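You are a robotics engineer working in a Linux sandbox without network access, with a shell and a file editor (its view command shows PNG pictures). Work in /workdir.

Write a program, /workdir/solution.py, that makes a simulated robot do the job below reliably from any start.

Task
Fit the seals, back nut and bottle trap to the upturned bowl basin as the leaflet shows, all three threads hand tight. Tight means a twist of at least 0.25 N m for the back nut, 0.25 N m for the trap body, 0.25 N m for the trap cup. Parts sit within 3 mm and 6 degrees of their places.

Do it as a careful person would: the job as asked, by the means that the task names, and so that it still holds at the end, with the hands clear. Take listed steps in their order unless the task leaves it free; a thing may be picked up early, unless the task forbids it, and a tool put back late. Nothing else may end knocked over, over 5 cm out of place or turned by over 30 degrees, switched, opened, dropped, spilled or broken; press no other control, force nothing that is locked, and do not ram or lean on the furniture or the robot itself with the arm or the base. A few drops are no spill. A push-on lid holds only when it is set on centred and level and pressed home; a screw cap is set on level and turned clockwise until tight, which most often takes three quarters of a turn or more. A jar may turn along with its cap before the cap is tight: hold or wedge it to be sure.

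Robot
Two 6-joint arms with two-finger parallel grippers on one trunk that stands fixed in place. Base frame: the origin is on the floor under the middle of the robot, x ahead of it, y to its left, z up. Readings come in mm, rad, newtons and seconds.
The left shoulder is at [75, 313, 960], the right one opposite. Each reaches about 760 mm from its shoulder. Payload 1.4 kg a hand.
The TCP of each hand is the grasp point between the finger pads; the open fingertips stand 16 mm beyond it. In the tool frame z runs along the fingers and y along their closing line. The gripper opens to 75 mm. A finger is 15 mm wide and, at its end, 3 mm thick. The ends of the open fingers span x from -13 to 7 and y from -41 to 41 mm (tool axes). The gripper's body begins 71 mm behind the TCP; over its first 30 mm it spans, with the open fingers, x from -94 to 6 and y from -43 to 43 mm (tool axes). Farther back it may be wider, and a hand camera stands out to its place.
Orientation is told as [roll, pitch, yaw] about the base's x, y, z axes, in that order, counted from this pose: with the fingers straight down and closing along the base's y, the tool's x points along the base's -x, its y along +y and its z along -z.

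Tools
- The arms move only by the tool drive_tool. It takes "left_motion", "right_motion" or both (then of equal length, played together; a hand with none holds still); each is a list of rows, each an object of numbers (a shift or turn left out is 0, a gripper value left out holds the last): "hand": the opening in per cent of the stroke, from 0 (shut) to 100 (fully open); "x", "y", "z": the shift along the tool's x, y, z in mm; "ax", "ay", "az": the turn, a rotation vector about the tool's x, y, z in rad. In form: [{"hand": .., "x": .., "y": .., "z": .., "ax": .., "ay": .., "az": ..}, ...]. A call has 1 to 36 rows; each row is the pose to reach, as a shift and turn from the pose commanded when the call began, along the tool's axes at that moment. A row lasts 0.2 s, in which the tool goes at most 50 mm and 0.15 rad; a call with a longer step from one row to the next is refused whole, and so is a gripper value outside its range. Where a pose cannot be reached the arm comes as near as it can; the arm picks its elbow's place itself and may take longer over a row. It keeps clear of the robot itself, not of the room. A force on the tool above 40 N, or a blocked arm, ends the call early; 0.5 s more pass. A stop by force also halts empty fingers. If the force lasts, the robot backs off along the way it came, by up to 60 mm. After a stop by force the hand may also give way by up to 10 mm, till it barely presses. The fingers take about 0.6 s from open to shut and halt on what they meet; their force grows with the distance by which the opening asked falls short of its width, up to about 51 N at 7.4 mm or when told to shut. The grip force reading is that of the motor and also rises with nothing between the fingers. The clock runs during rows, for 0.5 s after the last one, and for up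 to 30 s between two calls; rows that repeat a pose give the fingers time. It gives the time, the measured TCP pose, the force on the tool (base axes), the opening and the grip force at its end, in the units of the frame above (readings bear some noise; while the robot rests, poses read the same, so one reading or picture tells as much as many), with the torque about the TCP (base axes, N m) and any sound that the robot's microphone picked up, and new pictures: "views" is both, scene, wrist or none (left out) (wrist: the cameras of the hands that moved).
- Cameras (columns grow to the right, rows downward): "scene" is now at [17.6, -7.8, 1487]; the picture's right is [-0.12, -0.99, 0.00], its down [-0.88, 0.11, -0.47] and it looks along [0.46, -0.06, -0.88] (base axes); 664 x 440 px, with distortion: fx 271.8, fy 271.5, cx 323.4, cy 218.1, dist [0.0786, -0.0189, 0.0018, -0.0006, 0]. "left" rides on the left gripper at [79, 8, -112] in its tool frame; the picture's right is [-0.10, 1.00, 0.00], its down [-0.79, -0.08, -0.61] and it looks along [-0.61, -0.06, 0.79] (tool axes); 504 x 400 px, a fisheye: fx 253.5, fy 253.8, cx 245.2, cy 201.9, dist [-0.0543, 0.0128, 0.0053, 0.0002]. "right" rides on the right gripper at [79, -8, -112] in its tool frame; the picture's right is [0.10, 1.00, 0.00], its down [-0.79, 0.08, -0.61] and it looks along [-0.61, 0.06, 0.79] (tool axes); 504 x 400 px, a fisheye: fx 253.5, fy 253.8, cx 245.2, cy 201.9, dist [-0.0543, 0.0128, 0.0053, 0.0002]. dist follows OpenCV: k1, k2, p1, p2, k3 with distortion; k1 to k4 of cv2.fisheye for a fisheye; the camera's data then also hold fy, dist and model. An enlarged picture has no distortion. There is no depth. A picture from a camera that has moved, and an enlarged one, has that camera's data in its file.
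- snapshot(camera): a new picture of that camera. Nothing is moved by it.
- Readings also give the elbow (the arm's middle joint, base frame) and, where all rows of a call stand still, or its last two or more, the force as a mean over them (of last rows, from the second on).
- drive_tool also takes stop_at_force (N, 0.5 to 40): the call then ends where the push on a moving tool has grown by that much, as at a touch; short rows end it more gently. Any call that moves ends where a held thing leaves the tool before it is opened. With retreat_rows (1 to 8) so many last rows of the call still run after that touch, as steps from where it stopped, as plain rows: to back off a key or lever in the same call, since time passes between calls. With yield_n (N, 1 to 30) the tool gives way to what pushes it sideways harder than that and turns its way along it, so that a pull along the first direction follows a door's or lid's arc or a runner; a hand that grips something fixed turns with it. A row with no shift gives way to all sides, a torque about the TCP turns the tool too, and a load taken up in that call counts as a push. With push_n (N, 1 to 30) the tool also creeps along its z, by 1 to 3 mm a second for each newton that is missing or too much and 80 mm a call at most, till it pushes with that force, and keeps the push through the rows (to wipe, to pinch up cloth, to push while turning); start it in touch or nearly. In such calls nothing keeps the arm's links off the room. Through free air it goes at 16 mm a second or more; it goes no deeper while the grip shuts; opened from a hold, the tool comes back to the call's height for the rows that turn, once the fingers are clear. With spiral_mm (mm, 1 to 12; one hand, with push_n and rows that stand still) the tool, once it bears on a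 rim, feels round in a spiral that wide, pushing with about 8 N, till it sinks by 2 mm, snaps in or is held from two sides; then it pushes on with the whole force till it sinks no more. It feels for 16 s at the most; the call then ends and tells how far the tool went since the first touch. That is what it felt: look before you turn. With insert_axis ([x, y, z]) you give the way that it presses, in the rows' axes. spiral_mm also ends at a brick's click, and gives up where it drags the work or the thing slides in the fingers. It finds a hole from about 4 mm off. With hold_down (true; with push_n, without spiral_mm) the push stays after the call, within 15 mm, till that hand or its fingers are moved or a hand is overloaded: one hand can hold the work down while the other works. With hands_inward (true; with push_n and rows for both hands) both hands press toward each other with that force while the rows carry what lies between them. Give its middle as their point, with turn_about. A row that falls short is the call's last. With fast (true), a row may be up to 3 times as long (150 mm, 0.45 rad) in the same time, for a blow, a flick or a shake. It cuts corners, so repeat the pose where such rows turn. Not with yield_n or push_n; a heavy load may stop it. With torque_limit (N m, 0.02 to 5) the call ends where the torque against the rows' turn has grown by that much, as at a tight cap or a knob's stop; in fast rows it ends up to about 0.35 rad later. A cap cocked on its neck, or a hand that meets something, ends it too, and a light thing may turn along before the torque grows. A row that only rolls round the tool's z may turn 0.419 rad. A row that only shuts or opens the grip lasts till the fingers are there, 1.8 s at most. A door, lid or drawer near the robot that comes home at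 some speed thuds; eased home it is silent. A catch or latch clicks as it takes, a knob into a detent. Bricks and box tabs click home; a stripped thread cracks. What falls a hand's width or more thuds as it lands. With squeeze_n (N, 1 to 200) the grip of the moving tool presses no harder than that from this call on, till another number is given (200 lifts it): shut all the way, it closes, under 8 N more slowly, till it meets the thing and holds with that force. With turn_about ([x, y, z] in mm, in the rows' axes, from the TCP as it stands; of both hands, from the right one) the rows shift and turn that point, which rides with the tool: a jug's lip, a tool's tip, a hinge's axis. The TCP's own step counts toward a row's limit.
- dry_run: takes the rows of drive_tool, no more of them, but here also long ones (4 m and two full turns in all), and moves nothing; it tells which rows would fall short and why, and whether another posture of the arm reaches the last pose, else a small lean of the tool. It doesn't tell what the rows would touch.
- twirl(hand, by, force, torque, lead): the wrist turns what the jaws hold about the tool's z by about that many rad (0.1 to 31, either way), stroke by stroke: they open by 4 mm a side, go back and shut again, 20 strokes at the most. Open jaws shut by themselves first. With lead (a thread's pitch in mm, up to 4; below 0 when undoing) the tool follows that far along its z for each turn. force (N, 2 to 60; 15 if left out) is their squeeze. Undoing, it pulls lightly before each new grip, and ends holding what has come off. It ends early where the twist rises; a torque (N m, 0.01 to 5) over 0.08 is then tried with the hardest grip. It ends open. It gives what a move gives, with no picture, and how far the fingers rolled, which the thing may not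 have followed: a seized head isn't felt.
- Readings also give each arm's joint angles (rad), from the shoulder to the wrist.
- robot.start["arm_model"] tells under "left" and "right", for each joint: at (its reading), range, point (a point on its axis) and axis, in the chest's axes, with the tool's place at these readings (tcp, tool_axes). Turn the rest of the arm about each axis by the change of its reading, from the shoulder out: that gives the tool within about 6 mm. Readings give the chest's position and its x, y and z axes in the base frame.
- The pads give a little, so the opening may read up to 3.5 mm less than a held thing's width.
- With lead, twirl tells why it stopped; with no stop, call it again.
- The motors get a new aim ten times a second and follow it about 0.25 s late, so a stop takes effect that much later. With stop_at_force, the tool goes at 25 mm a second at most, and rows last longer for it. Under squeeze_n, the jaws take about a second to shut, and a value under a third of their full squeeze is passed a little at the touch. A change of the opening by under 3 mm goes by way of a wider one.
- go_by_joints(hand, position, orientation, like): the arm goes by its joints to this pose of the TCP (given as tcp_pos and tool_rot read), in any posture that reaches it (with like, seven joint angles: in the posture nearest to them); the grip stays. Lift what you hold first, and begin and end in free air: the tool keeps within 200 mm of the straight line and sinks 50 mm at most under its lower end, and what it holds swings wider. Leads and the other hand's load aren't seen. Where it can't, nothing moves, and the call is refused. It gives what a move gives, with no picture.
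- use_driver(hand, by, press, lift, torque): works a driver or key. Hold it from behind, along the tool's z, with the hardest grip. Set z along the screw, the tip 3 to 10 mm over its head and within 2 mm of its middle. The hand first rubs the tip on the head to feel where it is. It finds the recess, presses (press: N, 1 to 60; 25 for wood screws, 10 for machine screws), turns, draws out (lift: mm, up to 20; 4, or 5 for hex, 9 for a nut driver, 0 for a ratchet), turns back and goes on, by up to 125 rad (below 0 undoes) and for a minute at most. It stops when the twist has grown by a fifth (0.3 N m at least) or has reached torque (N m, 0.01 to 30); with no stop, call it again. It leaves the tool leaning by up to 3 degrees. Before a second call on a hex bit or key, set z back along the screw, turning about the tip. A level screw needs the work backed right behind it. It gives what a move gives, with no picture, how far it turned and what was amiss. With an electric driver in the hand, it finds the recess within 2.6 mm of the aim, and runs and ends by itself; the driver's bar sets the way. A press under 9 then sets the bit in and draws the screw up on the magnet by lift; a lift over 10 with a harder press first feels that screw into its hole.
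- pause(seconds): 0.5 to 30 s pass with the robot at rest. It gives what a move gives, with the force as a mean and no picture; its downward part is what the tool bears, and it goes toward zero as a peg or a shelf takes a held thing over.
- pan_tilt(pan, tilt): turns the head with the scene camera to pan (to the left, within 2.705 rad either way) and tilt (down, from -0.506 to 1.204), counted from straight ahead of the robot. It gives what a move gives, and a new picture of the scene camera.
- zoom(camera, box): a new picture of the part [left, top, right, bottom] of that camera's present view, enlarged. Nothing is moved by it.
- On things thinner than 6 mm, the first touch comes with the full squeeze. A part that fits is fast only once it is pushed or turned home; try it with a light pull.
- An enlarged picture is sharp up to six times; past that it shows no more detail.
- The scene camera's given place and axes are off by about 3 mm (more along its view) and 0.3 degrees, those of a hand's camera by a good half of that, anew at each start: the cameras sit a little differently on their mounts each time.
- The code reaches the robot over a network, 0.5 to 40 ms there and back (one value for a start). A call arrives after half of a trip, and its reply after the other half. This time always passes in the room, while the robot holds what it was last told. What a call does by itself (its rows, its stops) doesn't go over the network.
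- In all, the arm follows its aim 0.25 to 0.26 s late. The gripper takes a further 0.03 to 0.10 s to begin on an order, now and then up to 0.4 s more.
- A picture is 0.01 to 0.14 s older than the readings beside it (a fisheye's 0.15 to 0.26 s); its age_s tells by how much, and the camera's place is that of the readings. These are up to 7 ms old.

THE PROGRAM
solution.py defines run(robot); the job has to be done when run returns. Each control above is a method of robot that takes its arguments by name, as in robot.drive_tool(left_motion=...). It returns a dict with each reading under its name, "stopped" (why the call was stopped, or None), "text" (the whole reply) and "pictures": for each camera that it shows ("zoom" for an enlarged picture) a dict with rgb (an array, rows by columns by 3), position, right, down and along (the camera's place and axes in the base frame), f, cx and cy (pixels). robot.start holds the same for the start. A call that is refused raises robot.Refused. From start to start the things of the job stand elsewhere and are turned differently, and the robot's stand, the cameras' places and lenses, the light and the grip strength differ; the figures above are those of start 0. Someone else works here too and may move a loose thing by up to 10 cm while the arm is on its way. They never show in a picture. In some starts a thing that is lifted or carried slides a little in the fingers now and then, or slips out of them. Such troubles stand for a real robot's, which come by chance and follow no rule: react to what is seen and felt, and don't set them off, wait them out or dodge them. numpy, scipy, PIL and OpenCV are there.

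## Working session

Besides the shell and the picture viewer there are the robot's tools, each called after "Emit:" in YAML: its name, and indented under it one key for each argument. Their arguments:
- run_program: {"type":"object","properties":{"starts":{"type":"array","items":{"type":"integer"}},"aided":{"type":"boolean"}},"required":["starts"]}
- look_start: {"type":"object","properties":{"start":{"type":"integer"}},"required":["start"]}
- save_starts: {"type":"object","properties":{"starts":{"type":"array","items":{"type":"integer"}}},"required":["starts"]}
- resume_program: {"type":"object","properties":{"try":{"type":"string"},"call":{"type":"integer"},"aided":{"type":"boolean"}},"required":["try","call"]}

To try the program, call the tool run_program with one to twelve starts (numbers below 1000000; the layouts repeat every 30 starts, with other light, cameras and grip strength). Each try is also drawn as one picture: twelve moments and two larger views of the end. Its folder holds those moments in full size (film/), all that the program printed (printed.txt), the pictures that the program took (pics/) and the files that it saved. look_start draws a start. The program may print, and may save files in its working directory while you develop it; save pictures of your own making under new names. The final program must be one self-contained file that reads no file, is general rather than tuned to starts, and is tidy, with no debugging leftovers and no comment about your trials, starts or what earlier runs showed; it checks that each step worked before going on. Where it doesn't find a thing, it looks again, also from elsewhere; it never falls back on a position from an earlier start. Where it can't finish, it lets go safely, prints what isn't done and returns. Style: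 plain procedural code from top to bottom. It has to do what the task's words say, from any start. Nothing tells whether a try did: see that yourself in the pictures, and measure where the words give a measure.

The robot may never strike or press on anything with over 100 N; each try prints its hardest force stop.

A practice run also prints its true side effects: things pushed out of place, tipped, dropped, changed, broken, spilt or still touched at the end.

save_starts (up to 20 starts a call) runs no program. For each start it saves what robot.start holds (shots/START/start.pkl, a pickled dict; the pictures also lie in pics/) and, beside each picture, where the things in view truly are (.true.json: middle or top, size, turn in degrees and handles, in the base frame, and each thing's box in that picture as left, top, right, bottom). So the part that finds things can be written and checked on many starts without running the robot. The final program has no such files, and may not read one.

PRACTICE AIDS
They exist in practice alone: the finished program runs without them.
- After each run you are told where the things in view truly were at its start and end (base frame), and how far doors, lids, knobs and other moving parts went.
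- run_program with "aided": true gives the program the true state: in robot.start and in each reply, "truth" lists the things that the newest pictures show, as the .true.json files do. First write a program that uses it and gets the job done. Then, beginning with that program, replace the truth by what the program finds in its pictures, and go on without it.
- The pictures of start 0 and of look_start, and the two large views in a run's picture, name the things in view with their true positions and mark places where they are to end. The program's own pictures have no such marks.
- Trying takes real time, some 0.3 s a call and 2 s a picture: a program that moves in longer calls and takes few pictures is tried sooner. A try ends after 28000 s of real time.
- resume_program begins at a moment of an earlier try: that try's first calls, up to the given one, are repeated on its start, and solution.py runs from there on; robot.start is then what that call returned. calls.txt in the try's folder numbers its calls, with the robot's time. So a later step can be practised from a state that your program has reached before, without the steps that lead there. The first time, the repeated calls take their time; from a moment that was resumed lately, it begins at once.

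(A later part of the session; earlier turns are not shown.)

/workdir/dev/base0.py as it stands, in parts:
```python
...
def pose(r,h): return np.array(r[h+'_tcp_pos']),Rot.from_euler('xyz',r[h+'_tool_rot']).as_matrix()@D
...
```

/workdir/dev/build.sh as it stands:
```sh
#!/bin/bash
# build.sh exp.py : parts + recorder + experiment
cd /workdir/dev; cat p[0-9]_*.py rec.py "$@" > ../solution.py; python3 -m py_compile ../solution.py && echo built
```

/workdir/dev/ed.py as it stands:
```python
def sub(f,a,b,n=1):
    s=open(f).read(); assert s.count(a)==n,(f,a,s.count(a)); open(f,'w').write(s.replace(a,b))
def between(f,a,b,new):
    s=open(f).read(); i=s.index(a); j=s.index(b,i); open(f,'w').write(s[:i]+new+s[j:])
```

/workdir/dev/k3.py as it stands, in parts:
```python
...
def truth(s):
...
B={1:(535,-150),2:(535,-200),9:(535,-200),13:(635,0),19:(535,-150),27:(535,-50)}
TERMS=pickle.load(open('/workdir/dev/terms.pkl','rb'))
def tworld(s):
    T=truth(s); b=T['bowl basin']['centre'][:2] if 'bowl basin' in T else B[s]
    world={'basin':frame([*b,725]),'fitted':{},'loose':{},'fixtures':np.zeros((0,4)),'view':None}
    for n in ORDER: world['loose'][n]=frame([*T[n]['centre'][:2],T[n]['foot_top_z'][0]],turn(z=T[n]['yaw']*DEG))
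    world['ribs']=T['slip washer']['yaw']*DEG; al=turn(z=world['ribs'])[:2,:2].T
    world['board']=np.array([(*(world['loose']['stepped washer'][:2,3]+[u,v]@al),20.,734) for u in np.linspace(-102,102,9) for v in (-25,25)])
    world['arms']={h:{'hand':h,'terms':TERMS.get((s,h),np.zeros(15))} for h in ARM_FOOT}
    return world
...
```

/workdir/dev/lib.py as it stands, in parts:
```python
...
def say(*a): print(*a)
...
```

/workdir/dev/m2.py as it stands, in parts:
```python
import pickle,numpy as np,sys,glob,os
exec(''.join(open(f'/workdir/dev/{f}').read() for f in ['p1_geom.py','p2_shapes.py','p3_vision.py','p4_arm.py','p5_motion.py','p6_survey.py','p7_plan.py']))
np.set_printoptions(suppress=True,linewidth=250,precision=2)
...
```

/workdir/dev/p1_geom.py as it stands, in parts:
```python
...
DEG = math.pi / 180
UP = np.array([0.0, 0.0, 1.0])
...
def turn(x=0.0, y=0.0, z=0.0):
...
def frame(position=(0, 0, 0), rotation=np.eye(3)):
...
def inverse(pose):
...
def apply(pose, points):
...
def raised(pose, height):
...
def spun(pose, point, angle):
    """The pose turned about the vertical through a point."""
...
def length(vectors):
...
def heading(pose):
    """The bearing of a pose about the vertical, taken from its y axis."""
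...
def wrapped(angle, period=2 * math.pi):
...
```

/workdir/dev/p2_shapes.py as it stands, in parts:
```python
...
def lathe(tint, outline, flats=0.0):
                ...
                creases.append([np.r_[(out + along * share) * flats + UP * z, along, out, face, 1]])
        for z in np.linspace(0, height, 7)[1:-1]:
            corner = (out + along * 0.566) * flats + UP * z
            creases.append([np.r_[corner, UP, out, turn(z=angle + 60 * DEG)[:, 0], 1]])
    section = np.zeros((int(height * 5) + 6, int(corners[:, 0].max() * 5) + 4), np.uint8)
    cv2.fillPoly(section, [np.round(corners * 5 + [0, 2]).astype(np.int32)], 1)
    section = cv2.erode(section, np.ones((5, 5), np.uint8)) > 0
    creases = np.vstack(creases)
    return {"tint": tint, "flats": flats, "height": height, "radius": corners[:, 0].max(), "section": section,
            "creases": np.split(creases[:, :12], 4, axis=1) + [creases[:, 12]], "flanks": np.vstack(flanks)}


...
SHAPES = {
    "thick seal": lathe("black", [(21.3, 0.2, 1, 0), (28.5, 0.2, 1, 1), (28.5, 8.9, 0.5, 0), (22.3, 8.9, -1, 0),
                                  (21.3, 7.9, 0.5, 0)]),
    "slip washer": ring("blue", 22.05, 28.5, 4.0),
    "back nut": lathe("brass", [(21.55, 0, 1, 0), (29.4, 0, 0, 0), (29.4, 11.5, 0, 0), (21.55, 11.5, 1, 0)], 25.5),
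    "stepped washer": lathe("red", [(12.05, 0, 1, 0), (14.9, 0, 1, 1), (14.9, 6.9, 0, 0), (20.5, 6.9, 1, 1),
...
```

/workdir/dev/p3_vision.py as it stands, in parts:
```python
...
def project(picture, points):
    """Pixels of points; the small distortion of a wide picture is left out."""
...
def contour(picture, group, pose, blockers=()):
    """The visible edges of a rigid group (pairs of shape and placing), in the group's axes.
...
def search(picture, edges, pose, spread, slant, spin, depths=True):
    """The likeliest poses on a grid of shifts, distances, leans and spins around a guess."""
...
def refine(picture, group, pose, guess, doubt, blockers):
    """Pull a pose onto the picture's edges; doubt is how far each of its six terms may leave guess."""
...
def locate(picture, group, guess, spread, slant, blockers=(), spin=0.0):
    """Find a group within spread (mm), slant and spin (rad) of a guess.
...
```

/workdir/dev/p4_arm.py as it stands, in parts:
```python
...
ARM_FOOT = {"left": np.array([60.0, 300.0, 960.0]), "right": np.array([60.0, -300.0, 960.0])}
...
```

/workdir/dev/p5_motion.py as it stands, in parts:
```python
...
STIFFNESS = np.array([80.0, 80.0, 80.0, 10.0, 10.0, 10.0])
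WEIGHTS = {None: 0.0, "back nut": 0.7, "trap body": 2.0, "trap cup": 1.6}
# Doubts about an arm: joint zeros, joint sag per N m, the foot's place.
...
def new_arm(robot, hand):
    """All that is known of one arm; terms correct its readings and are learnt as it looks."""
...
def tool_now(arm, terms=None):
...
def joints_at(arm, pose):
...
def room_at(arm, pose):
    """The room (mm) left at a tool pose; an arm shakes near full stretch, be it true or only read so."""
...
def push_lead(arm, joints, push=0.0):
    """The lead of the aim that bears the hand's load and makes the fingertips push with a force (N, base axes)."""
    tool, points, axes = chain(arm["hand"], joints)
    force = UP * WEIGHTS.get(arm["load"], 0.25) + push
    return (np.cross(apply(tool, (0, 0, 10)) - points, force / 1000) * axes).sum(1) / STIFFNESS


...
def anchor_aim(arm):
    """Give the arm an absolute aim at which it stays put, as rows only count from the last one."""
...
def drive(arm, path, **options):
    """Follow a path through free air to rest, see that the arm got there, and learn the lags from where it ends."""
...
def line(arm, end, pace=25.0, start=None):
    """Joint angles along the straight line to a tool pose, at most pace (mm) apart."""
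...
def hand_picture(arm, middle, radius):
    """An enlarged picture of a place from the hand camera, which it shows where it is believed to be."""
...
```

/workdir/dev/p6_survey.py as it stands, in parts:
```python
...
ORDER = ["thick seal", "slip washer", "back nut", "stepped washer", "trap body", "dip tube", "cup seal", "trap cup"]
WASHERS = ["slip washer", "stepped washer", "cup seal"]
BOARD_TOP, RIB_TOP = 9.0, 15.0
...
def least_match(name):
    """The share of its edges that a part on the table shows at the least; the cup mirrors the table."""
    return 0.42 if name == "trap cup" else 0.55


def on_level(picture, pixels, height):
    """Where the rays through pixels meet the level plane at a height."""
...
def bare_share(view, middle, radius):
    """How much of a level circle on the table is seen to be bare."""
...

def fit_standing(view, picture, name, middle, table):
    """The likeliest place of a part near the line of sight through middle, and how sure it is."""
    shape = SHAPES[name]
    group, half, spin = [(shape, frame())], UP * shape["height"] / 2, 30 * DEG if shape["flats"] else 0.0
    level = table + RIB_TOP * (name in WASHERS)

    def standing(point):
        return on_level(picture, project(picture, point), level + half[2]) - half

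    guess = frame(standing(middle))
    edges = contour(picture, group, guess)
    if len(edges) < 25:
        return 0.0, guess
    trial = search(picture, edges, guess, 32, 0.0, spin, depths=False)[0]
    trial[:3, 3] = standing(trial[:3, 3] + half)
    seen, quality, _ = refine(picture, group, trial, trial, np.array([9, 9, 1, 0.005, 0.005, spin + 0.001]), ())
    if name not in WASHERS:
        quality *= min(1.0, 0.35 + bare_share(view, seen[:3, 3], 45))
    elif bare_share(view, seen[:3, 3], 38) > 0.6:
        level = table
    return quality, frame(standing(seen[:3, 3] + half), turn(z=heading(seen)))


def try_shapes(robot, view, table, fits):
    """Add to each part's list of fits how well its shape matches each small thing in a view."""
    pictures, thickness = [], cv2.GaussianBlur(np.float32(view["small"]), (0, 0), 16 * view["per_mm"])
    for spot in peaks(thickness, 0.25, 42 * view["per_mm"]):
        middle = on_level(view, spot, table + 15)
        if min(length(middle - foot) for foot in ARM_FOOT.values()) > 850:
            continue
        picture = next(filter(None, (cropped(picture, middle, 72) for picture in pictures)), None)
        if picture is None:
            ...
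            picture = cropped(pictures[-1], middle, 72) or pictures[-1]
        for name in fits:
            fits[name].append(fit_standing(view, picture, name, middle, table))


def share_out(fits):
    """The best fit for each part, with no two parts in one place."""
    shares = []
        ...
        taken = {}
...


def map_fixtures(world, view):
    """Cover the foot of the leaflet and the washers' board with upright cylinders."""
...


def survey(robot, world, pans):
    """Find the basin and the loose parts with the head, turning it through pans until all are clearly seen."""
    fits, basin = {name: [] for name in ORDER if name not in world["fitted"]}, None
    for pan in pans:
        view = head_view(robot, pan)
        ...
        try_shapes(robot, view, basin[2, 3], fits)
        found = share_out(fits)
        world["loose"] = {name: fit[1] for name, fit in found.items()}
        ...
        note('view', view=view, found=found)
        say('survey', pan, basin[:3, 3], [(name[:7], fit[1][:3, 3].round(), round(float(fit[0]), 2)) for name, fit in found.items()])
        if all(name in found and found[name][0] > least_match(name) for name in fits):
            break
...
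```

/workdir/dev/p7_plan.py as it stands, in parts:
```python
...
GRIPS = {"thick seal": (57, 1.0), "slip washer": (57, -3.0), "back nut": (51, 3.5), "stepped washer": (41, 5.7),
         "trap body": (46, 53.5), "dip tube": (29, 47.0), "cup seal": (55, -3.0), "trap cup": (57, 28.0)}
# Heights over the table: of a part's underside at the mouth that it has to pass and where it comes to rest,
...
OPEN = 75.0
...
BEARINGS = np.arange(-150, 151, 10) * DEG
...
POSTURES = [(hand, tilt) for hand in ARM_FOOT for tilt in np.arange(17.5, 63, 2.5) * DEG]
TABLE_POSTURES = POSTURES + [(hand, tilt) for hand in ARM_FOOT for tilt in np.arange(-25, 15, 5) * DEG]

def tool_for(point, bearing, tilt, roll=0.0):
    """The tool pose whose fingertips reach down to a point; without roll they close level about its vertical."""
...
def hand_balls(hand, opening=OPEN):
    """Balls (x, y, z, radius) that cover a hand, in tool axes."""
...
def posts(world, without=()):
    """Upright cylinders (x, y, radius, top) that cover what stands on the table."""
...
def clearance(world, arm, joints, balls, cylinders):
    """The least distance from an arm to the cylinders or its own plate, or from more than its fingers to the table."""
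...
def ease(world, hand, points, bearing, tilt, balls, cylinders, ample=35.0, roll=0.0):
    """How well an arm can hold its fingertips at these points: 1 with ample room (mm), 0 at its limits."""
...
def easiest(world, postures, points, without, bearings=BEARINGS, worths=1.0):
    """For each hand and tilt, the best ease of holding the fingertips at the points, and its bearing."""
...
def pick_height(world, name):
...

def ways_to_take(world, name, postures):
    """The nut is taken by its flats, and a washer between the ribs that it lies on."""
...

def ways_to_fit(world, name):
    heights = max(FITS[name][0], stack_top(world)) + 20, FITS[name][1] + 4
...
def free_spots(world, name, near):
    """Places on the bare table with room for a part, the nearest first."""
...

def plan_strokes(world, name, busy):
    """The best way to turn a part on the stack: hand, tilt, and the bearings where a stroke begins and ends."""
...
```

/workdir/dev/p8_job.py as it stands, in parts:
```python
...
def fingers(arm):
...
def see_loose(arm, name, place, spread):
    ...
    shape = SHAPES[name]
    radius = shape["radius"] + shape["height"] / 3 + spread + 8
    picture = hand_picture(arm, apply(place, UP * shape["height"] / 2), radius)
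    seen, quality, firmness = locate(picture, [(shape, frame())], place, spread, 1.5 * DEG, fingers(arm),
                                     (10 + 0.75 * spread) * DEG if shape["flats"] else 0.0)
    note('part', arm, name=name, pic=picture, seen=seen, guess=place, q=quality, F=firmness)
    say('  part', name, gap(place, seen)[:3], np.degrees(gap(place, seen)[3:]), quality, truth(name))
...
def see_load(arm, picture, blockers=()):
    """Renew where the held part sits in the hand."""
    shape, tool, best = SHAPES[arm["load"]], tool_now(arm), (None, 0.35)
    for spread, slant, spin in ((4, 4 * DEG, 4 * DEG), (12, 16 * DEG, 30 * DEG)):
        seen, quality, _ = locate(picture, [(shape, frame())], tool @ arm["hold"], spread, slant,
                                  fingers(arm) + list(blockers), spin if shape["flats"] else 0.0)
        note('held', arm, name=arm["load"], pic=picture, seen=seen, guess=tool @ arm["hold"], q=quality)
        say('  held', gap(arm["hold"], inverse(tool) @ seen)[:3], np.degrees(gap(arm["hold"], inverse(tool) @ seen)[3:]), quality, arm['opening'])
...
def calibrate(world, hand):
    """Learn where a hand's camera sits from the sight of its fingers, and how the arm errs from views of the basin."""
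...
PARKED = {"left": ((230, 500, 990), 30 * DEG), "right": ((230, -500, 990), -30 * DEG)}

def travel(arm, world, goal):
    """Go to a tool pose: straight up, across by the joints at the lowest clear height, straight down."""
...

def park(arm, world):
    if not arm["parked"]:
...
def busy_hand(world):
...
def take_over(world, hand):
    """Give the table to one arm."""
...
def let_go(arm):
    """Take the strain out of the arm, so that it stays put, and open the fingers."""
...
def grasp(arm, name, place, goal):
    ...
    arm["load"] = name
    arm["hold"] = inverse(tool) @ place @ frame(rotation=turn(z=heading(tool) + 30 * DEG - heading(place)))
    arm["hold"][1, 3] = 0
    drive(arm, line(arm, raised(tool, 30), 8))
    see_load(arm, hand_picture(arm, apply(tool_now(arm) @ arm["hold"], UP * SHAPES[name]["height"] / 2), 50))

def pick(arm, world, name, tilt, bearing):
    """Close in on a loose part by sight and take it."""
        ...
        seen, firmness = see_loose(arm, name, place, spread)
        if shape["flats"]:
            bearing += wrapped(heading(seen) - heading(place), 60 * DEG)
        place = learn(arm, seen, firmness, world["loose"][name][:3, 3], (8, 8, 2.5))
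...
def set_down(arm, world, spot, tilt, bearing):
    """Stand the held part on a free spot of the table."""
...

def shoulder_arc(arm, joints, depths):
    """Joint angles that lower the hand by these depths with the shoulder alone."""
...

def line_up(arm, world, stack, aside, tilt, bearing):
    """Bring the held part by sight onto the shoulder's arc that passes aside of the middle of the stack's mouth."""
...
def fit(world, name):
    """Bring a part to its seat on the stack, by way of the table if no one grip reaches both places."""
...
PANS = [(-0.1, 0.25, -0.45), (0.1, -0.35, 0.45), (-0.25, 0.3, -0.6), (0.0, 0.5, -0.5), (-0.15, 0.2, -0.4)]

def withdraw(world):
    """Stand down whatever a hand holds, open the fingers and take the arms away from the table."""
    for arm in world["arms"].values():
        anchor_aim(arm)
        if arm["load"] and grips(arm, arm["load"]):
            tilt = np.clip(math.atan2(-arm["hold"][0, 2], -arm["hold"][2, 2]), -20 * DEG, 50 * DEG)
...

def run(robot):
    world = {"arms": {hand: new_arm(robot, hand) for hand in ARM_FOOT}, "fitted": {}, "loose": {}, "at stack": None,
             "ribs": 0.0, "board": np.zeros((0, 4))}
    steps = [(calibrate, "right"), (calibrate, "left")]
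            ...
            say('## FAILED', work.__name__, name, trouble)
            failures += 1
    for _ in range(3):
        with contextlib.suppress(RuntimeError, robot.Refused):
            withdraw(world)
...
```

```bash
cd /workdir/dev; cat > /tmp/e.py <<'E'
import sys; sys.path.insert(0,'/workdir/dev')
from ed import *
# shapes
sub('p2_shapes.py','''    return {"tint": tint, "flats": flats, "height": height, "radius": corners[:, 0].max(), "section": section,
            "creases": np.split(creases[:, :12], 4, axis=1) + [creases[:, 12]], "flanks": np.vstack(flanks)}
''','''    return {"tint": tint, "flats": flats, "round": not flats, "height": height, "radius": corners[:, 0].max(),
            "lie": frame(), "section": section, "flanks": np.vstack(flanks),
            "creases": np.split(creases[:, :12], 4, axis=1) + [creases[:, 12]]}
''')
sub('p2_shapes.py','''

DOME =''','''

def upside_down(shape):
    return {**shape, "lie": frame(UP * shape["height"], turn(x=math.pi))}


def on_its_side(shape, handle):
    """A shape laid with its top toward y, over an origin that is handle (mm) from its foot."""
    return {**shape, "lie": frame((0, -handle, shape["radius"]), turn(x=-math.pi / 2)), "round": False,
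            "height": 2 * shape["radius"], "radius": math.hypot(handle, shape["radius"])}


DOME =''')
s=open('p2_shapes.py').read().rstrip('\n')+'''
SHAPES.update({"trap body on its side": on_its_side(SHAPES["trap body"], 62),
               "trap body upside down": upside_down(SHAPES["trap body"]),
               "dip tube on its side": on_its_side(SHAPES["dip tube"], 35),
               "trap cup on its side": on_its_side(SHAPES["trap cup"], 32),
               "trap cup upside down": upside_down(SHAPES["trap cup"])})


def forms_of(part):
    """The names of the ways in which a part may lie on the table, upright first."""
    return [name for name in SHAPES if name.startswith(part)]


def part_of(form):
    return next(name for name in SHAPES if form.startswith(name))


def middle_of(form):
    return apply(SHAPES[form]["lie"], UP * SHAPES[part_of(form)]["height"] / 2)


'''
open('p2_shapes.py','w').write(s)
# motion
sub('p5_motion.py','WEIGHTS = {None: 0.0, "back nut": 0.7, "trap body": 2.0, "trap cup": 1.6}','WEIGHTS = {"back nut": 0.7, "trap body": 2.0, "trap cup": 1.6}')
sub('p5_motion.py','force = UP * WEIGHTS.get(arm["load"], 0.25) + push','force = UP * (WEIGHTS.get(part_of(arm["load"]), 0.25) if arm["load"] else 0.0) + push')
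# survey
sub('p6_survey.py','return 0.42 if name == "trap cup" else 0.55','return 0.42 if part_of(name) == "trap cup" else 0.55')
between('p6_survey.py','def fit_standing','def try_shapes','''def fit_resting(view, picture, name, middle, table, bearing):
    """The likeliest place of a part near the line of sight through middle, and how sure it is."""
    shape = SHAPES[name]
    group, centre, spin = [(shape, shape["lie"])], middle_of(name), 0.0 if shape["round"] else 30 * DEG
    level = table + RIB_TOP * (name in WASHERS)

    def resting_at(point, angle):
        point = on_level(picture, project(picture, point), level + centre[2])
        return frame(point, turn(z=angle)) @ frame(-centre)

    guess = resting_at(middle, bearing)
    edges = contour(picture, group, guess)
    if len(edges) < 25:
        return 0.0, guess
    trial = search(picture, edges, guess, 32, 0.0, spin, depths=False)[0]
    trial = resting_at(apply(trial, centre), heading(trial))
    seen, quality, _ = refine(picture, group, trial, trial, np.array([9, 9, 1, 0.005, 0.005, spin + 0.001]), ())
    if name not in WASHERS:
        quality *= min(1.0, 0.35 + bare_share(view, apply(seen, centre * [1, 1, 0]), 45))
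    elif bare_share(view, seen[:3, 3], 38) > 0.6:
        level = table
    return quality, resting_at(apply(seen, centre), heading(seen))


''')
sub('p6_survey.py','''        for name in fits:
            fits[name].append(fit_standing(view, picture, name, middle, table))
''','''        for name in fits:
            bearings = np.arange(0, 360, 30) * DEG if name.endswith("side") else [0.0]
            fits[name] += [fit_resting(view, picture, name, middle, table, bearing) for bearing in bearings]
''')
between('p6_survey.py','def share_out','def map_fixtures','''def share_out(fits, suspect):
    """The best fit for each part, with no two parts in one place; the suspect may have fallen over."""
    shares = []
    for form, way in itertools.product(forms_of(suspect) or [None], (1, -1)):
        taken = {}
        for name in [name for name in fits if name == form or part_of(name) != suspect][::way]:
            free = [(quality, pose) for quality, pose in fits[name] if quality > 0.4 and all(
                length((apply(pose, middle_of(name)) - apply(place, middle_of(other)))[:2]) > 36
                for other, (_, place) in taken.items())]
            if free:
                taken[name] = max(free, key=lambda fit: fit[0])
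        shares.append(taken)
    return max(shares, key=lambda taken: sum(fit[0] - 0.04 * (name not in ORDER) for name, fit in taken.items()))


''')
sub('p6_survey.py','def survey(robot, world, pans):','def survey(robot, world, pans, suspect):')
sub('p6_survey.py','''    fits, basin = {name: [] for name in ORDER if name not in world["fitted"]}, None
''','''    parts = [name for name in ORDER if name not in world["fitted"]]
    fits, basin = {name: [] for name in SHAPES if name in parts or part_of(name) == suspect in parts}, None
''')
sub('p6_survey.py','found = share_out(fits)','found = share_out(fits, suspect)')
sub('p6_survey.py','if all(name in found and found[name][0] > least_match(name) for name in fits):','if sum(fit[0] > least_match(name) for name, fit in found.items()) == len(parts):')
sub('p6_survey.py',"[(name[:7], fit[1][:3, 3].round(), round(float(fit[0]), 2)) for name, fit in found.items()])","'; '.join(f'{name} {fit[1][0,3]:.0f} {fit[1][1,3]:.0f} h{heading(fit[1])/DEG:.0f} q{fit[0]:.2f}' for name, fit in found.items()), '|', {n: round(float(max([f[0] for f in fits[n]] + [0])), 2) for n in fits if part_of(n) == suspect})")
# plan
sub('p7_plan.py','''"cup seal": (55, -3.0), "trap cup": (57, 28.0)}''','''"cup seal": (55, -3.0), "trap cup": (57, 28.0),
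         "trap body on its side": (46, 18.0), "trap body upside down": (55, 52.0), "dip tube on its side": (29, 6.0),
         "trap cup on its side": (57, 19.0), "trap cup upside down": (57, 22.0)}''')
sub('p7_plan.py','np.arange(-25, 15, 5) * DEG]','np.arange(-35, 15, 5) * DEG]\nTURNING_TILTS = np.array([-42, -20, 0, 20, 35, 48]) * DEG')
between('p7_plan.py','def ways_to_take','def ways_to_fit','''def ways_to_take(world, name, postures, along=None):
    """The nut is taken by its flats, a washer between the ribs that it lies on, and a lying part along its axis.

    A hand that has just failed twice is the second choice.
    """
    place, bearings, worths = world["loose"][name], BEARINGS, 1.0
    points = [place[:3, 3] + UP * height for height in (pick_height(world, name), SHAPES[name]["height"] + 35)]
    if pick_height(world, name) < 0:
        along = world["ribs"] + np.arange(45, 360, 90) * DEG
    elif SHAPES[name]["flats"]:
        along = heading(place) + np.arange(30, 360, 60) * DEG
    if along is not None:
        bearings = np.add.outer(along, np.array([-17, -9, 0, 9, 17]) * DEG).ravel()
        worths = np.tile([0.5, 0.85, 1, 0.85, 0.5], len(along))
    return {(hand, tilt): (min(easy, 0.1) if hand == world["shunned"] else easy, bearing)
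            for (hand, tilt), (easy, bearing) in easiest(world, postures, points, [name], bearings, worths).items()}


''')
sub('p7_plan.py','def plan_strokes','''def plan_turn_over(world, form):
    """How to take a fallen part so that it can be swung a quarter turn toward upright, or else be laid down better.

    Gives the hand, tilt and bearing to take it by, the swing, and a spot and bearing that allow any tilt.
    """
    plans, postures = [], list(itertools.product(ARM_FOOT, TURNING_TILTS))
    for side, first in ((1, TURNING_TILTS[0]), (-1, TURNING_TILTS[-1])):
        along = None if SHAPES[form]["round"] else [heading(world["loose"][form]) + side * 90 * DEG]
        for (hand, tilt), (easy, bearing) in ways_to_take(world, form, postures, along).items():
            swing = side * 90 * DEG * (tilt == first)
            plans.append((min(easy, 0.6) * (3 if swing else 1), hand, tilt, bearing, swing))
    easy, hand, tilt, bearing, swing = max(plans)
    balls, cylinders, places = hand_balls(hand), posts(world, [form]), []
    for spot in free_spots(world, form, ARM_FOOT[hand])[:30]:
        points = [spot + UP * height for height in (15, 80)]
        places += [(min(ease(world, hand, points, onto, slant, balls, cylinders) for slant in TURNING_TILTS[[0, -1]]),
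                    -len(places), onto, spot.tolist()) for onto in BEARINGS]
        if max(places)[0] > 0.45:
            break
    if easy <= 0 or not places or max(places)[0] <= 0:
        raise RuntimeError("it has fallen over, and neither arm can stand it up")
    return hand, tilt, bearing, swing, np.array(max(places)[3]), max(places)[2]


def plan_strokes''')
# job
sub('p8_job.py','''    radius = shape["radius"] + shape["height"] / 3 + spread + 8
    picture = hand_picture(arm, apply(place, UP * shape["height"] / 2), radius)
    seen, quality, firmness = locate(picture, [(shape, frame())], place, spread, 1.5 * DEG, fingers(arm),
                                     (10 + 0.75 * spread) * DEG if shape["flats"] else 0.0)
''','''    picture = hand_picture(arm, apply(place, middle_of(name)), shape["radius"] + shape["height"] / 3 + spread + 8)
    seen, quality, firmness = locate(picture, [(shape, shape["lie"])], place, spread, 1.5 * DEG, fingers(arm),
                                     0.0 if shape["round"] else (10 + 0.75 * spread) * DEG)
''')
sub('p8_job.py','''    """Renew where the held part sits in the hand."""
    shape, tool, best = SHAPES[arm["load"]], tool_now(arm), (None, 0.35)
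    for spread, slant, spin in ((4, 4 * DEG, 4 * DEG), (12, 16 * DEG, 30 * DEG)):
        seen, quality, _ = locate(picture, [(shape, frame())], tool @ arm["hold"], spread, slant,
                                  fingers(arm) + list(blockers), spin if shape["flats"] else 0.0)
''','''    """Renew where the held part sits in the hand, unless the fingers and the blockers hide it."""
    shape, tool, best = SHAPES[arm["load"]], tool_now(arm), (None, 0.35)
    group, blockers = [(shape, shape["lie"])], fingers(arm) + list(blockers)
    if len(contour(picture, group, tool @ arm["hold"], blockers)) < 25:
        best = tool @ arm["hold"], 1.0
    for spread, slant, spin in ((4, 4 * DEG, 4 * DEG), (12, 16 * DEG, 30 * DEG)):
        seen, quality, _ = locate(picture, group, tool @ arm["hold"], spread, slant, blockers,
                                  spin if shape["flats"] else 0.0)
''')
between('p8_job.py','def travel','def park','''def rise(arm, pose, height):
    """Joint angles from a tool pose up to a height: straight up while the arm reaches, then by the shoulder alone."""
    path, least = [joints_at(arm, pose)], min(5.0, room_at(arm, pose))
    for up in np.arange(15, height - pose[2, 3] + 7, 15):
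        if room_at(arm, raised(pose, up)) < least:
            return path + list(shoulder_arc(arm, path[-1], -np.arange(15, height - pose[2, 3] - up + 22, 15)))
        path.append(joints_at(arm, raised(pose, up)))
    return path


def travel(arm, world, goal):
    """Go to a tool pose: up, across by the joints at the lowest clear height, and down."""
    start, balls = tool_now(arm), hand_balls(arm["hand"], arm["opening"]) + [0, 0, 0, 1]
    cylinders = np.vstack([posts(world), (0, 0, 2000, world["basin"][2, 3] + 50)])
    if arm["load"]:
        balls = np.vstack([balls, np.r_[apply(arm["hold"], UP * 20), 36]])
    routes = []
    for height in min(start[2, 3], goal[2, 3]) + np.arange(0, 300, 20):
        up, down = rise(arm, start, height), rise(arm, goal, height)[::-1]
        count = int(max(abs(down[0] - up[-1]) / [0.07, 0.07, 0.09, 0.12, 0.12, 0.12])) + 2
        across = np.linspace(up[-1], down[0], count)
        room = min(clearance(world, arm, joints, balls, cylinders) for joints in across)
        routes.append((room - 0.5 * len(routes), [*up[1:], *across, *down]))
        if room > 25:
            break
    arm["parked"] = False
    say('  travel', arm['hand'], goal[:3, 3], len(routes), max(route[0] for route in routes))
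    drive(arm, max(routes, key=lambda route: route[0])[1])


''')
s=open('p8_job.py').read(); i=s.index('def shoulder_arc'); j=s.index('def line_up'); arc=s[i:j]; s=s[:i]+s[j:]
s=s.replace('def rise(arm',arc+'def rise(arm'); open('p8_job.py','w').write(s)
sub('p8_job.py','''    arm["hold"] = inverse(tool) @ place @ frame(rotation=turn(z=heading(tool) + 30 * DEG - heading(place)))
''','''    squared = wrapped(heading(tool) + 90 * DEG - heading(place), math.pi)
    arm["hold"] = inverse(tool) @ place @ frame(rotation=turn(z=squared))
''')
sub('p8_job.py','''apply(tool_now(arm) @ arm["hold"], UP * SHAPES[name]["height"] / 2), 50))''','''apply(tool_now(arm) @ arm["hold"], middle_of(name)), 50))''')
sub('p8_job.py','''        if shape["flats"]:
            bearing += wrapped(''','''        if not shape["round"]:
            bearing += wrapped(''')
sub('p8_job.py','def line_up','''def turn_over(world, form):
    """Take a fallen part and put it down on a free spot, a quarter turn nearer to upright if the arm can."""
    hand, tilt, bearing, swing, spot, onto = plan_turn_over(world, form)
    say('# turn over', form, hand, np.degrees([tilt, bearing, swing, onto]), spot)
    arm, shape = take_over(world, hand), SHAPES[part_of(form)]
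    pick(arm, world, form, tilt, bearing)
    if swing:
        upright = tool_for(np.zeros(3), 0.0, tilt + swing)[:3, :3].T
        below = shape["radius"] if SHAPES[form]["round"] else shape["height"] / 2
        arm["hold"] = frame(apply(arm["hold"], middle_of(form)) - upright[:, 2] * below, upright)
    set_down(arm, world, spot, tilt + swing, onto)


def line_up''')
sub('p8_job.py','def run(robot):','''def take_stock(robot, world, pans, suspect):
    """Clear the hands away and survey the table; stand the suspect part up if it has fallen over."""
    for _ in range(5):
        withdraw(world)
        survey(robot, world, pans, suspect)
        fallen = [form for form in world["loose"] if form not in ORDER]
        if not fallen:
            return
        turn_over(world, fallen[0])
    raise RuntimeError("it won't stand up")


def run(robot):''')
sub('p8_job.py','''"ribs": 0.0, "board": np.zeros((0, 4))}''','''"ribs": 0.0, "board": np.zeros((0, 4)), "shunned": None}''')
sub('p8_job.py','''                withdraw(world)
                survey(robot, world, PANS[failures])
            work(world, name)
            steps, failures = steps[1:], 0
''','''                take_stock(robot, world, PANS[failures], name)
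            work(world, name)
            steps, failures, world["shunned"] = steps[1:], 0, None
''')
sub('p8_job.py','''            failures += 1
''','''            failures += 1
            world["shunned"] = busy_hand(world) if failures > 1 else None
''')
sub('k3.py',"'view':None}","'view':None,'shunned':None}")
E
python3 /tmp/e.py; ./build.sh; cat e12.py; cat stub.py | head -70
```

```text
built
# experiment: push a ring out, then pull it in, pick it
CASES={(693,251):('thick seal',750),(715,174):('thick seal',745),(763,285):('thick seal',756),(669,122):('thick seal',720),
       (695,235):('back nut',720),(669,86):('back nut',748),(749,221):('back nut',755),(703,131):('back nut',742),(711,217):('back nut',765),(688,350):('thick seal',768),(677,179):('back nut',730),(665,129):('thick seal',742)}
_fit=fit; DONE=[]
def push_out(world,name,D):
    arm=take_over(world,'left'); foot=ARM_FOOT['left']; shape=SHAPES[name]
    for k in range(8):
        place=world['loose'][name]; out=unit((place[:3,3]-foot)*[1,1,0]); d=length((place[:3,3]-foot)[:2])
        if d>D-4: break
        ang=(math.atan2(out[1],out[0]),(50 if d<690 else 60)*DEG,-75*DEG)
        travel(arm,world,tool_for(place[:3,3]-out*42+UP*40,*ang)); send(arm,[arm['aim']]*4,grip=0.0,squeeze_n=10)
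        place=learn(arm,*see_loose(arm,name,place,26),place[:3,3],(20,20,2.5))
        a=tool_for(place[:3,3]-out*40+UP*2.5,*ang); drive(arm,line(arm,a,5)); settle(arm,a,1.0)
        go=min(35,D-d); b=frame(out*(go+40-shape['radius']))@a
        if room_at(arm,b)<2: say('limit',room_at(arm,b)); b=frame(out*(room_at(arm,b)-2))@b
        follow(arm,line(arm,b,3),-UP*1.0); drive(arm,line(arm,raised(a,30),6))
        seen=see_loose(arm,name,frame(out*go)@place,26)[0]
        world['loose'][name]=frame([*seen[:2,3],world['basin'][2,3]],turn(z=heading(seen)))
        if length((seen[:3,3]-foot)[:2])<d+2 and d>735: break
    say('## pushed',name,length((world['loose'][name][:3,3]-foot)[:2]),truth(name))
def fit(world,name):
    if name!=ORDER[0]: return
    if not DONE:
        case=[c for p,c in CASES.items() if length(world['loose'][c[0]][:2,3]-p)<14]
        DONE.append(case[0]); push_out(world,*case[0]); raise RuntimeError('pushed')
    name=DONE[0][0]
    for k in range(3):
        t=max(ways_to_take(world,name,TABLE_POSTURES).values())[0]; say('take',t)
        if t<0.05:
            easy,*plan=plan_pull(world,name); say('# pull',name,easy,plan[:3],np.degrees(plan[3]))
            if easy>0: pull_nearer(world,name,*plan); say('## pulled',truth(name))
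def tighten(world,name): pass
import lib,sys,k3
from lib import *
class Refused(Exception): pass
class Stub:
    Refused=Refused
    def __init__(s,k):
        s.start=pickle.load(open(f'../shots/{k}/start.pkl','rb')); s.W=k3.tworld(k); s.P={n:p.copy() for n,p in s.W['loose'].items()}
        s.q={h:jq(s.start,h) for h in ARM_FOOT}; s.aim={h:chain(h,s.q[h])[0] for h in s.q}; s.w={h:75. for h in s.q}; s.hold={h:None for h in s.q}
        s.t=0; s.n=0; s.turned={}; s.M=0; s.minroom=(99,); s.pics=0
    def tool(s,h): return chain(h,s.q[h])[0]
    def reply(s):
        r={'stopped':None,'t':s.t,'text':''}; s.n+=1
        for h,q in s.q.items():
            if h=='left': q=(q-[0,0,0,0,np.pi,0])*[-1,1,1,1,-1,-1]
            r[h+'_joint angles']=np.insert(q,2,0).tolist(); r[h+'_gripper_width']=s.w[h]; r[h+'_finger_force']=0; r[h+'_ft_torque']=[0,0,s.M]
        return r
    def go_by_joints(s,hand,position,orientation,like=None):
        s.aim[hand]=frame(position,Rotation.from_euler('xyz',orientation).as_matrix()@FINGERS_DOWN); return s.reply()
    def drive_tool(s,**k):
        h='left' if 'left_motion' in k else 'right'; rows=k[h+'_motion']; base=s.aim[h]; assert 1<=len(rows)<=36; prev=base
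        for r in rows:
            a=base@frame([r['x'],r['y'],r['z']],turn(r['ax'],r['ay'],r['az'])); g=gap(prev,a); prev=a
            assert length(g[:3])<50 and length(g[3:])<.15,g
            j,room=joints_for(h,a)
            if s.hold[h] and s.hold[h][0] not in s.turned: j=j-push_lead({'hand':h,'load':s.hold[h][0]},s.q[h])
            b=heading(s.tool(h))
            s.q[h]=np.clip(s.q[h],j-FRICTION_LAG[1],j-FRICTION_LAG[0]); s.aim[h]=a; s.t+=.2
            if room<s.minroom[0]: s.minroom=(round(room),s.n)
            if s.hold[h]:
                n,H=s.hold[h]
                if n in s.turned:
                    d=wrapped(b-heading(s.tool(h))); s.turned[n]+=d; s.P[n]=frame(apply(s.W['basin'],UP*(FITS[n][1]-min(6.9,s.turned[n]*LEAD))),turn(z=heading(s.P[n])-d)); s.M=.11+max(0,s.turned[n]/DEG-1080)*.04
                else: s.P[n]=s.tool(h)@H
            if r.get('hand')==0 and not s.hold[h]:
                tip=apply(s.tool(h),(7,0,16)); n=min(s.P,key=lambda n:length(s.P[n][:3,3]+UP*GRIPS[n][1]-tip)+(100*(n not in THREADED) if n in s.turned else 0))
                assert length(s.P[n][:3,3]+UP*GRIPS[n][1]-tip)<12,(n,s.P[n][:3,3]+UP*GRIPS[n][1]-tip)
                s.hold[h]=(n,inverse(s.tool(h))@s.P[n]); s.w[h]=GRIPS[n][0]-1
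            if r.get('hand',0)>90:
                s.w[h]=75.
                if s.hold[h]:
                    n=s.hold[h][0]; s.hold[h]=None
                    if n not in s.turned:
                        if length(gap(s.P[n],s.W['basin'])[:2])<10: s.P[n]=frame(apply(s.W['basin'],UP*FITS[n][1]),turn(z=heading(s.P[n]))); s.turned[n]=0
                        else: s.P[n]=frame([*s.P[n][:2,3],725],turn(z=heading(s.P[n])))
        s.t+=.5; return s.reply()
def go(k,loud):
    R=Stub(k)
    def survey(robot,world,pans):
        world.update({x:R.W[x] for x in('basin','fixtures','view','ribs','board')}); world['loose']={n:R.P[n].copy() for n in ORDER if n not in R.turned}
    def find(group,guess):
        n=[n for n in SHAPES if SHAPES[n] is group[0][0]]
        if not n: return R.W['basin'].copy() if len(group)>1 else guess
        P=R.P[n[0]].copy()
        if length(gap(P,R.W['basin'])[:2])<10 and P[2,3]-725<FITS[n[0]][0]: P[:2,3]=R.W['basin'][:2,3]
        return P@frame(rotation=turn(z=wrapped(heading(guess)-heading(P)) - (wrapped(heading(guess)-heading(P),60*DEG) if n[0]=='back nut' else 0)))
    def hp(*a): R.pics+=1; return {}
    lib.survey=survey; lib.hand_picture=hp
    lib.locate=lambda pic,group,guess,*a,**k:(find(group,guess),.8,np.eye(6)*[9,9,9,1e4,1e4,1e4])
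    lib.refine=lambda pic,group,pose,*a:(find(group,pose),.8,None)
    lib.PLAY[:]=0
    S=[]; lib.say=(lambda *a:print(R.n,*a)) if loud else (lambda *a:S.append(a))
    lib.run(R); print(k,round(R.t),R.n,R.pics,'room',R.minroom,'travel',round(min([a[-1] for a in S if a[0]=='  travel'],default=0)),[round(R.turned.get(n,0)/DEG) for n in THREADED],flush=True)
if __name__=='__main__':
    for k in sys.argv[2:]: go(int(k),sys.argv[1]=='v')
```

```bash
cd /workdir/dev; python3 - <<'E'
from ed import *
sub('p8_job.py','[*up[1:], *across, *down]','[*up[1:], up[-1], *across, down[0], *down]')
sub('stub.py','def survey(robot,world,pans):','def survey(robot,world,pans,suspect):')
E
cat > e13.py <<'E'
# experiment: drop tall parts askew, then stand them up
def job(robot):
    world = {"arms": {hand: new_arm(robot, hand) for hand in ARM_FOOT}, "fitted": {}, "loose": {}, "at stack": None,
             "ribs": 0.0, "board": np.zeros((0, 4)), "shunned": None}
    for arm in world["arms"].values():
        anchor_aim(arm); drive(arm, line(arm, tool_for(*PARKED[arm["hand"]], 0.0), 45), grip=OPEN)
    take_stock(robot, world, PANS[0], 'right'); calibrate(world,'right'); arm=world['arms']['right']
    world['arms']['left']['terms'][12]=-500
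    rng=np.random.default_rng(int(robot.start['right_tcp_pos'][0]*10))
    def recover(name):
        for f in range(1,4):
            try:
                take_stock(robot,world,PANS[f],name); robot.snapshot(camera='scene'); say('## result',name,name in world['loose'],truth(name)); return
            except RuntimeError as e: say('## FAILED',name,e,truth(name))
    for name,flip in TESTS(rng):
        if name not in world['loose']: continue
        try:
            takes=ways_to_take(world,name,[('right',t*DEG) for t in (48,40,30,20)])
            post=max(takes,key=lambda p:min(takes[p][0],.2)+.1*p[1]); tilt=post[1]
            pick(take_over(world,'right'),world,name,tilt,takes[post][1])
            spots=free_spots(world,name,np.array([rng.uniform(450,600),rng.uniform(-550,-250),725]))
            cyl=posts(world); spots=[s for s in spots if (length(cyl[:,:2]-s[:2])-cyl[:,2]).min()>75 and bare_share(world['view'],s,110)>.8]+spots
            t2=max(tilt-rng.uniform(55,85)*DEG,-40*DEG); h=rng.uniform(70,130) if not flip else 45
            for s in spots:
                e=[ease(world,'right',[s+UP*h],b,t2,hand_balls('right'),cyl) for b in BEARINGS]
                ok=[b for b,x in zip(BEARINGS,e) if x>.3]
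                if ok: break
            travel(arm,world,tool_for(s+UP*h,rng.choice(ok),t2)); let_go(arm); robot.pause(seconds=3); robot.snapshot(camera='scene')
            say('## dropped',name,s,h,(tilt-t2)/DEG,truth(name))
            if flip:
                withdraw(world); survey(robot,world,PANS[1],name); form=name+' on its side'
                if form in world['loose']:
                    p=world['loose'][form]; c=apply(p,middle_of(form)*[1,1,0]); world['loose'][form]=spun(p,c,math.pi)
                    hand,t,b,sw,spot,onto=plan_turn_over(world,form)
                    if sw:
                        world['loose'][form]=p; arm=take_over(world,hand); pick(arm,world,form,t,b)
                        up=tool_for(np.zeros(3),0.0,t+sw)[:3,:3].T; arm['hold']=frame(apply(arm['hold'],middle_of(form))-up[:,2]*SHAPES[name]['height']/2,up)
                        set_down(arm,world,spot,t+sw,onto); say('## flipped',name,truth(name))
        except RuntimeError as e: say('## setup failed',name,e)
        recover(name)
    withdraw(world)
def TESTS(rng): return [('trap cup',0),('trap body',0),('dip tube',0),(['trap cup','trap body'][rng.integers(2)],1)]
E
sed -i "s/    world\['arms'\]\['left'\]\['terms'\]\[12\]=-500/    _e=ease; globals()['ease']=lambda w,h,*a,**k: _e(w,h,*a,**k) if h=='right' else -1.0/" e13.py; ./build.sh e13.py; timeout 550 python3 stub.py q 29 0
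```

```text
builtTraceback (most recent call last):
  File "/workdir/dev/stub.py", line 64, in <module>
    for k in sys.argv[2:]: go(int(k),sys.argv[1]=='v')
                           ~~^^^^^^^^^^^^^^^^^^^^^^^^^
  File "/workdir/dev/stub.py", line 62, in go
    lib.run(R); print(k,round(R.t),R.n,R.pics,'room',R.minroom,'travel',round(min([a[-1] for a in S if a[0]=='  travel'],default=0)),[round(R.turned.get(n,0)/DEG) for n in THREADED],flush=True)
    ~~~~~~~^^^
  File "/workdir/dev/p8_job.py", line 548, in run
    work(world, name)
    ~~~~^^^^^^^^^^^^^
  File "/workdir/dev/p8_job.py", line 417, in fit
    pick(arm, world, name, tilt, bearing)
    ~~~~^^^^^^^^^^^^^^^^^^^^^^^^^^^^^^^^^
  File "/workdir/dev/p8_job.py", line 229, in pick
    grasp(arm, name, place, tool_for(place[:3, 3] + UP * tips, bearing, tilt))
    ~~~~~^^^^^^^^^^^^^^^^^^^^^^^^^^^^^^^^^^^^^^^^^^^^^^^^^^^^^^^^^^^^^^^^^^^^^
  File "/workdir/dev/p8_job.py", line 213, in grasp
    see_load(arm, hand_picture(arm, apply(tool_now(arm) @ arm["hold"], middle_of(name)), 50))
    ~~~~~~~~^^^^^^^^^^^^^^^^^^^^^^^^^^^^^^^^^^^^^^^^^^^^^^^^^^^^^^^^^^^^^^^^^^^^^^^^^^^^^^^^^
  File "/workdir/dev/p8_job.py", line 45, in see_load
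    if len(contour(picture, group, tool @ arm["hold"], blockers)) < 25:
           ~~~~~~~^^^^^^^^^^^^^^^^^^^^^^^^^^^^^^^^^^^^^^^^^^^^^^
  File "/workdir/dev/p3_vision.py", line 74, in contour
    eye = np.array(picture["position"], float)
                   ~~~~~~~^^^^^^^^^^^^
KeyError: 'position'
```

```bash
cd /workdir/dev; ls; wc -l p*_*.py rec.py e13.py; cat build.sh; cat e13.py
```

```text
an.py
b1.py
b2.py
bak18
bak19
bak20
bak21
base0.py
base1.py
build.sh
bundle.py
cal1.py
cal2.py
cal3.py
cal_0.pkl
cal_18.pkl
dims.py
e1.py
e10.py
e11.py
e12.py
e13.py
e2.py
e3.py
e4.py
e5.py
e6.py
e7.py
e8.py
e9.py
ed.py
ex.py
k1.py
k2.py
k3.py
k4.py
kin.py
kin0.py
lib.py
m1.py
m2.py
m3.py
m4.py
meas.py
mkstate.py
mv.py
ok.py
old7.txt
old8.txt
p1_geom.py
p2_shapes.py
p3_vision.py
p4_arm.py
p5_motion.py
p6_survey.py
p7_plan.py
p8_job.py
q1.py
q2.py
q3.py
q4.py
q5.py
reach.py
rec.py
s1.py
sm.py
st.py
stub.py
t1.py
t2.py
t3.py
t4.py
t5.py
t6.py
t7.py
t8.py
terms.pkl
tj.py
vis0.py
vn.py
w1.py
w2.py
w3.py
w4.py
w5.py
w6.py
w7.py
w8.py
   81 p1_geom.py
  126 p2_shapes.py
  235 p3_vision.py
   50 p4_arm.py
  225 p5_motion.py
  198 p6_survey.py
  229 p7_plan.py
  562 p8_job.py
   40 rec.py
   42 e13.py
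 1788 total
#!/bin/bash
# build.sh exp.py : parts + recorder + experiment
cd /workdir/dev; cat p[0-9]_*.py rec.py "$@" > ../solution.py; python3 -m py_compile ../solution.py && echo built
# experiment: drop tall parts askew, then stand them up
def job(robot):
    world = {"arms": {hand: new_arm(robot, hand) for hand in ARM_FOOT}, "fitted": {}, "loose": {}, "at stack": None,
             "ribs": 0.0, "board": np.zeros((0, 4)), "shunned": None}
    for arm in world["arms"].values():
        anchor_aim(arm); drive(arm, line(arm, tool_for(*PARKED[arm["hand"]], 0.0), 45), grip=OPEN)
    take_stock(robot, world, PANS[0], 'right'); calibrate(world,'right'); arm=world['arms']['right']
    _e=ease; globals()['ease']=lambda w,h,*a,**k: _e(w,h,*a,**k) if h=='right' else -1.0
    rng=np.random.default_rng(int(robot.start['right_tcp_pos'][0]*10))
    def recover(name):
        for f in range(1,4):
            try:
                take_stock(robot,world,PANS[f],name); robot.snapshot(camera='scene'); say('## result',name,name in world['loose'],truth(name)); return
            except RuntimeError as e: say('## FAILED',name,e,truth(name))
    for name,flip in TESTS(rng):
        if name not in world['loose']: continue
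        try:
            takes=ways_to_take(world,name,[('right',t*DEG) for t in (48,40,30,20)])
            post=max(takes,key=lambda p:min(takes[p][0],.2)+.1*p[1]); tilt=post[1]
            pick(take_over(world,'right'),world,name,tilt,takes[post][1])
            spots=free_spots(world,name,np.array([rng.uniform(450,600),rng.uniform(-550,-250),725]))
            cyl=posts(world); spots=[s for s in spots if (length(cyl[:,:2]-s[:2])-cyl[:,2]).min()>75 and bare_share(world['view'],s,110)>.8]+spots
            t2=max(tilt-rng.uniform(55,85)*DEG,-40*DEG); h=rng.uniform(70,130) if not flip else 45
            for s in spots:
                e=[ease(world,'right',[s+UP*h],b,t2,hand_balls('right'),cyl) for b in BEARINGS]
                ok=[b for b,x in zip(BEARINGS,e) if x>.3]
                if ok: break
            travel(arm,world,tool_for(s+UP*h,rng.choice(ok),t2)); let_go(arm); robot.pause(seconds=3); robot.snapshot(camera='scene')
            say('## dropped',name,s,h,(tilt-t2)/DEG,truth(name))
            if flip:
                withdraw(world); survey(robot,world,PANS[1],name); form=name+' on its side'
                if form in world['loose']:
                    p=world['loose'][form]; c=apply(p,middle_of(form)*[1,1,0]); world['loose'][form]=spun(p,c,math.pi)
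                    hand,t,b,sw,spot,onto=plan_turn_over(world,form)
                    if sw:
                        world['loose'][form]=p; arm=take_over(world,hand); pick(arm,world,form,t,b)
                        up=tool_for(np.zeros(3),0.0,t+sw)[:3,:3].T; arm['hold']=frame(apply(arm['hold'],middle_of(form))-up[:,2]*SHAPES[name]['height']/2,up)
                        set_down(arm,world,spot,t+sw,onto); say('## flipped',name,truth(name))
        except RuntimeError as e: say('## setup failed',name,e)
        recover(name)
    withdraw(world)
def TESTS(rng): return [('trap cup',0),('trap body',0),('dip tube',0),(['trap cup','trap body'][rng.integers(2)],1)]
```

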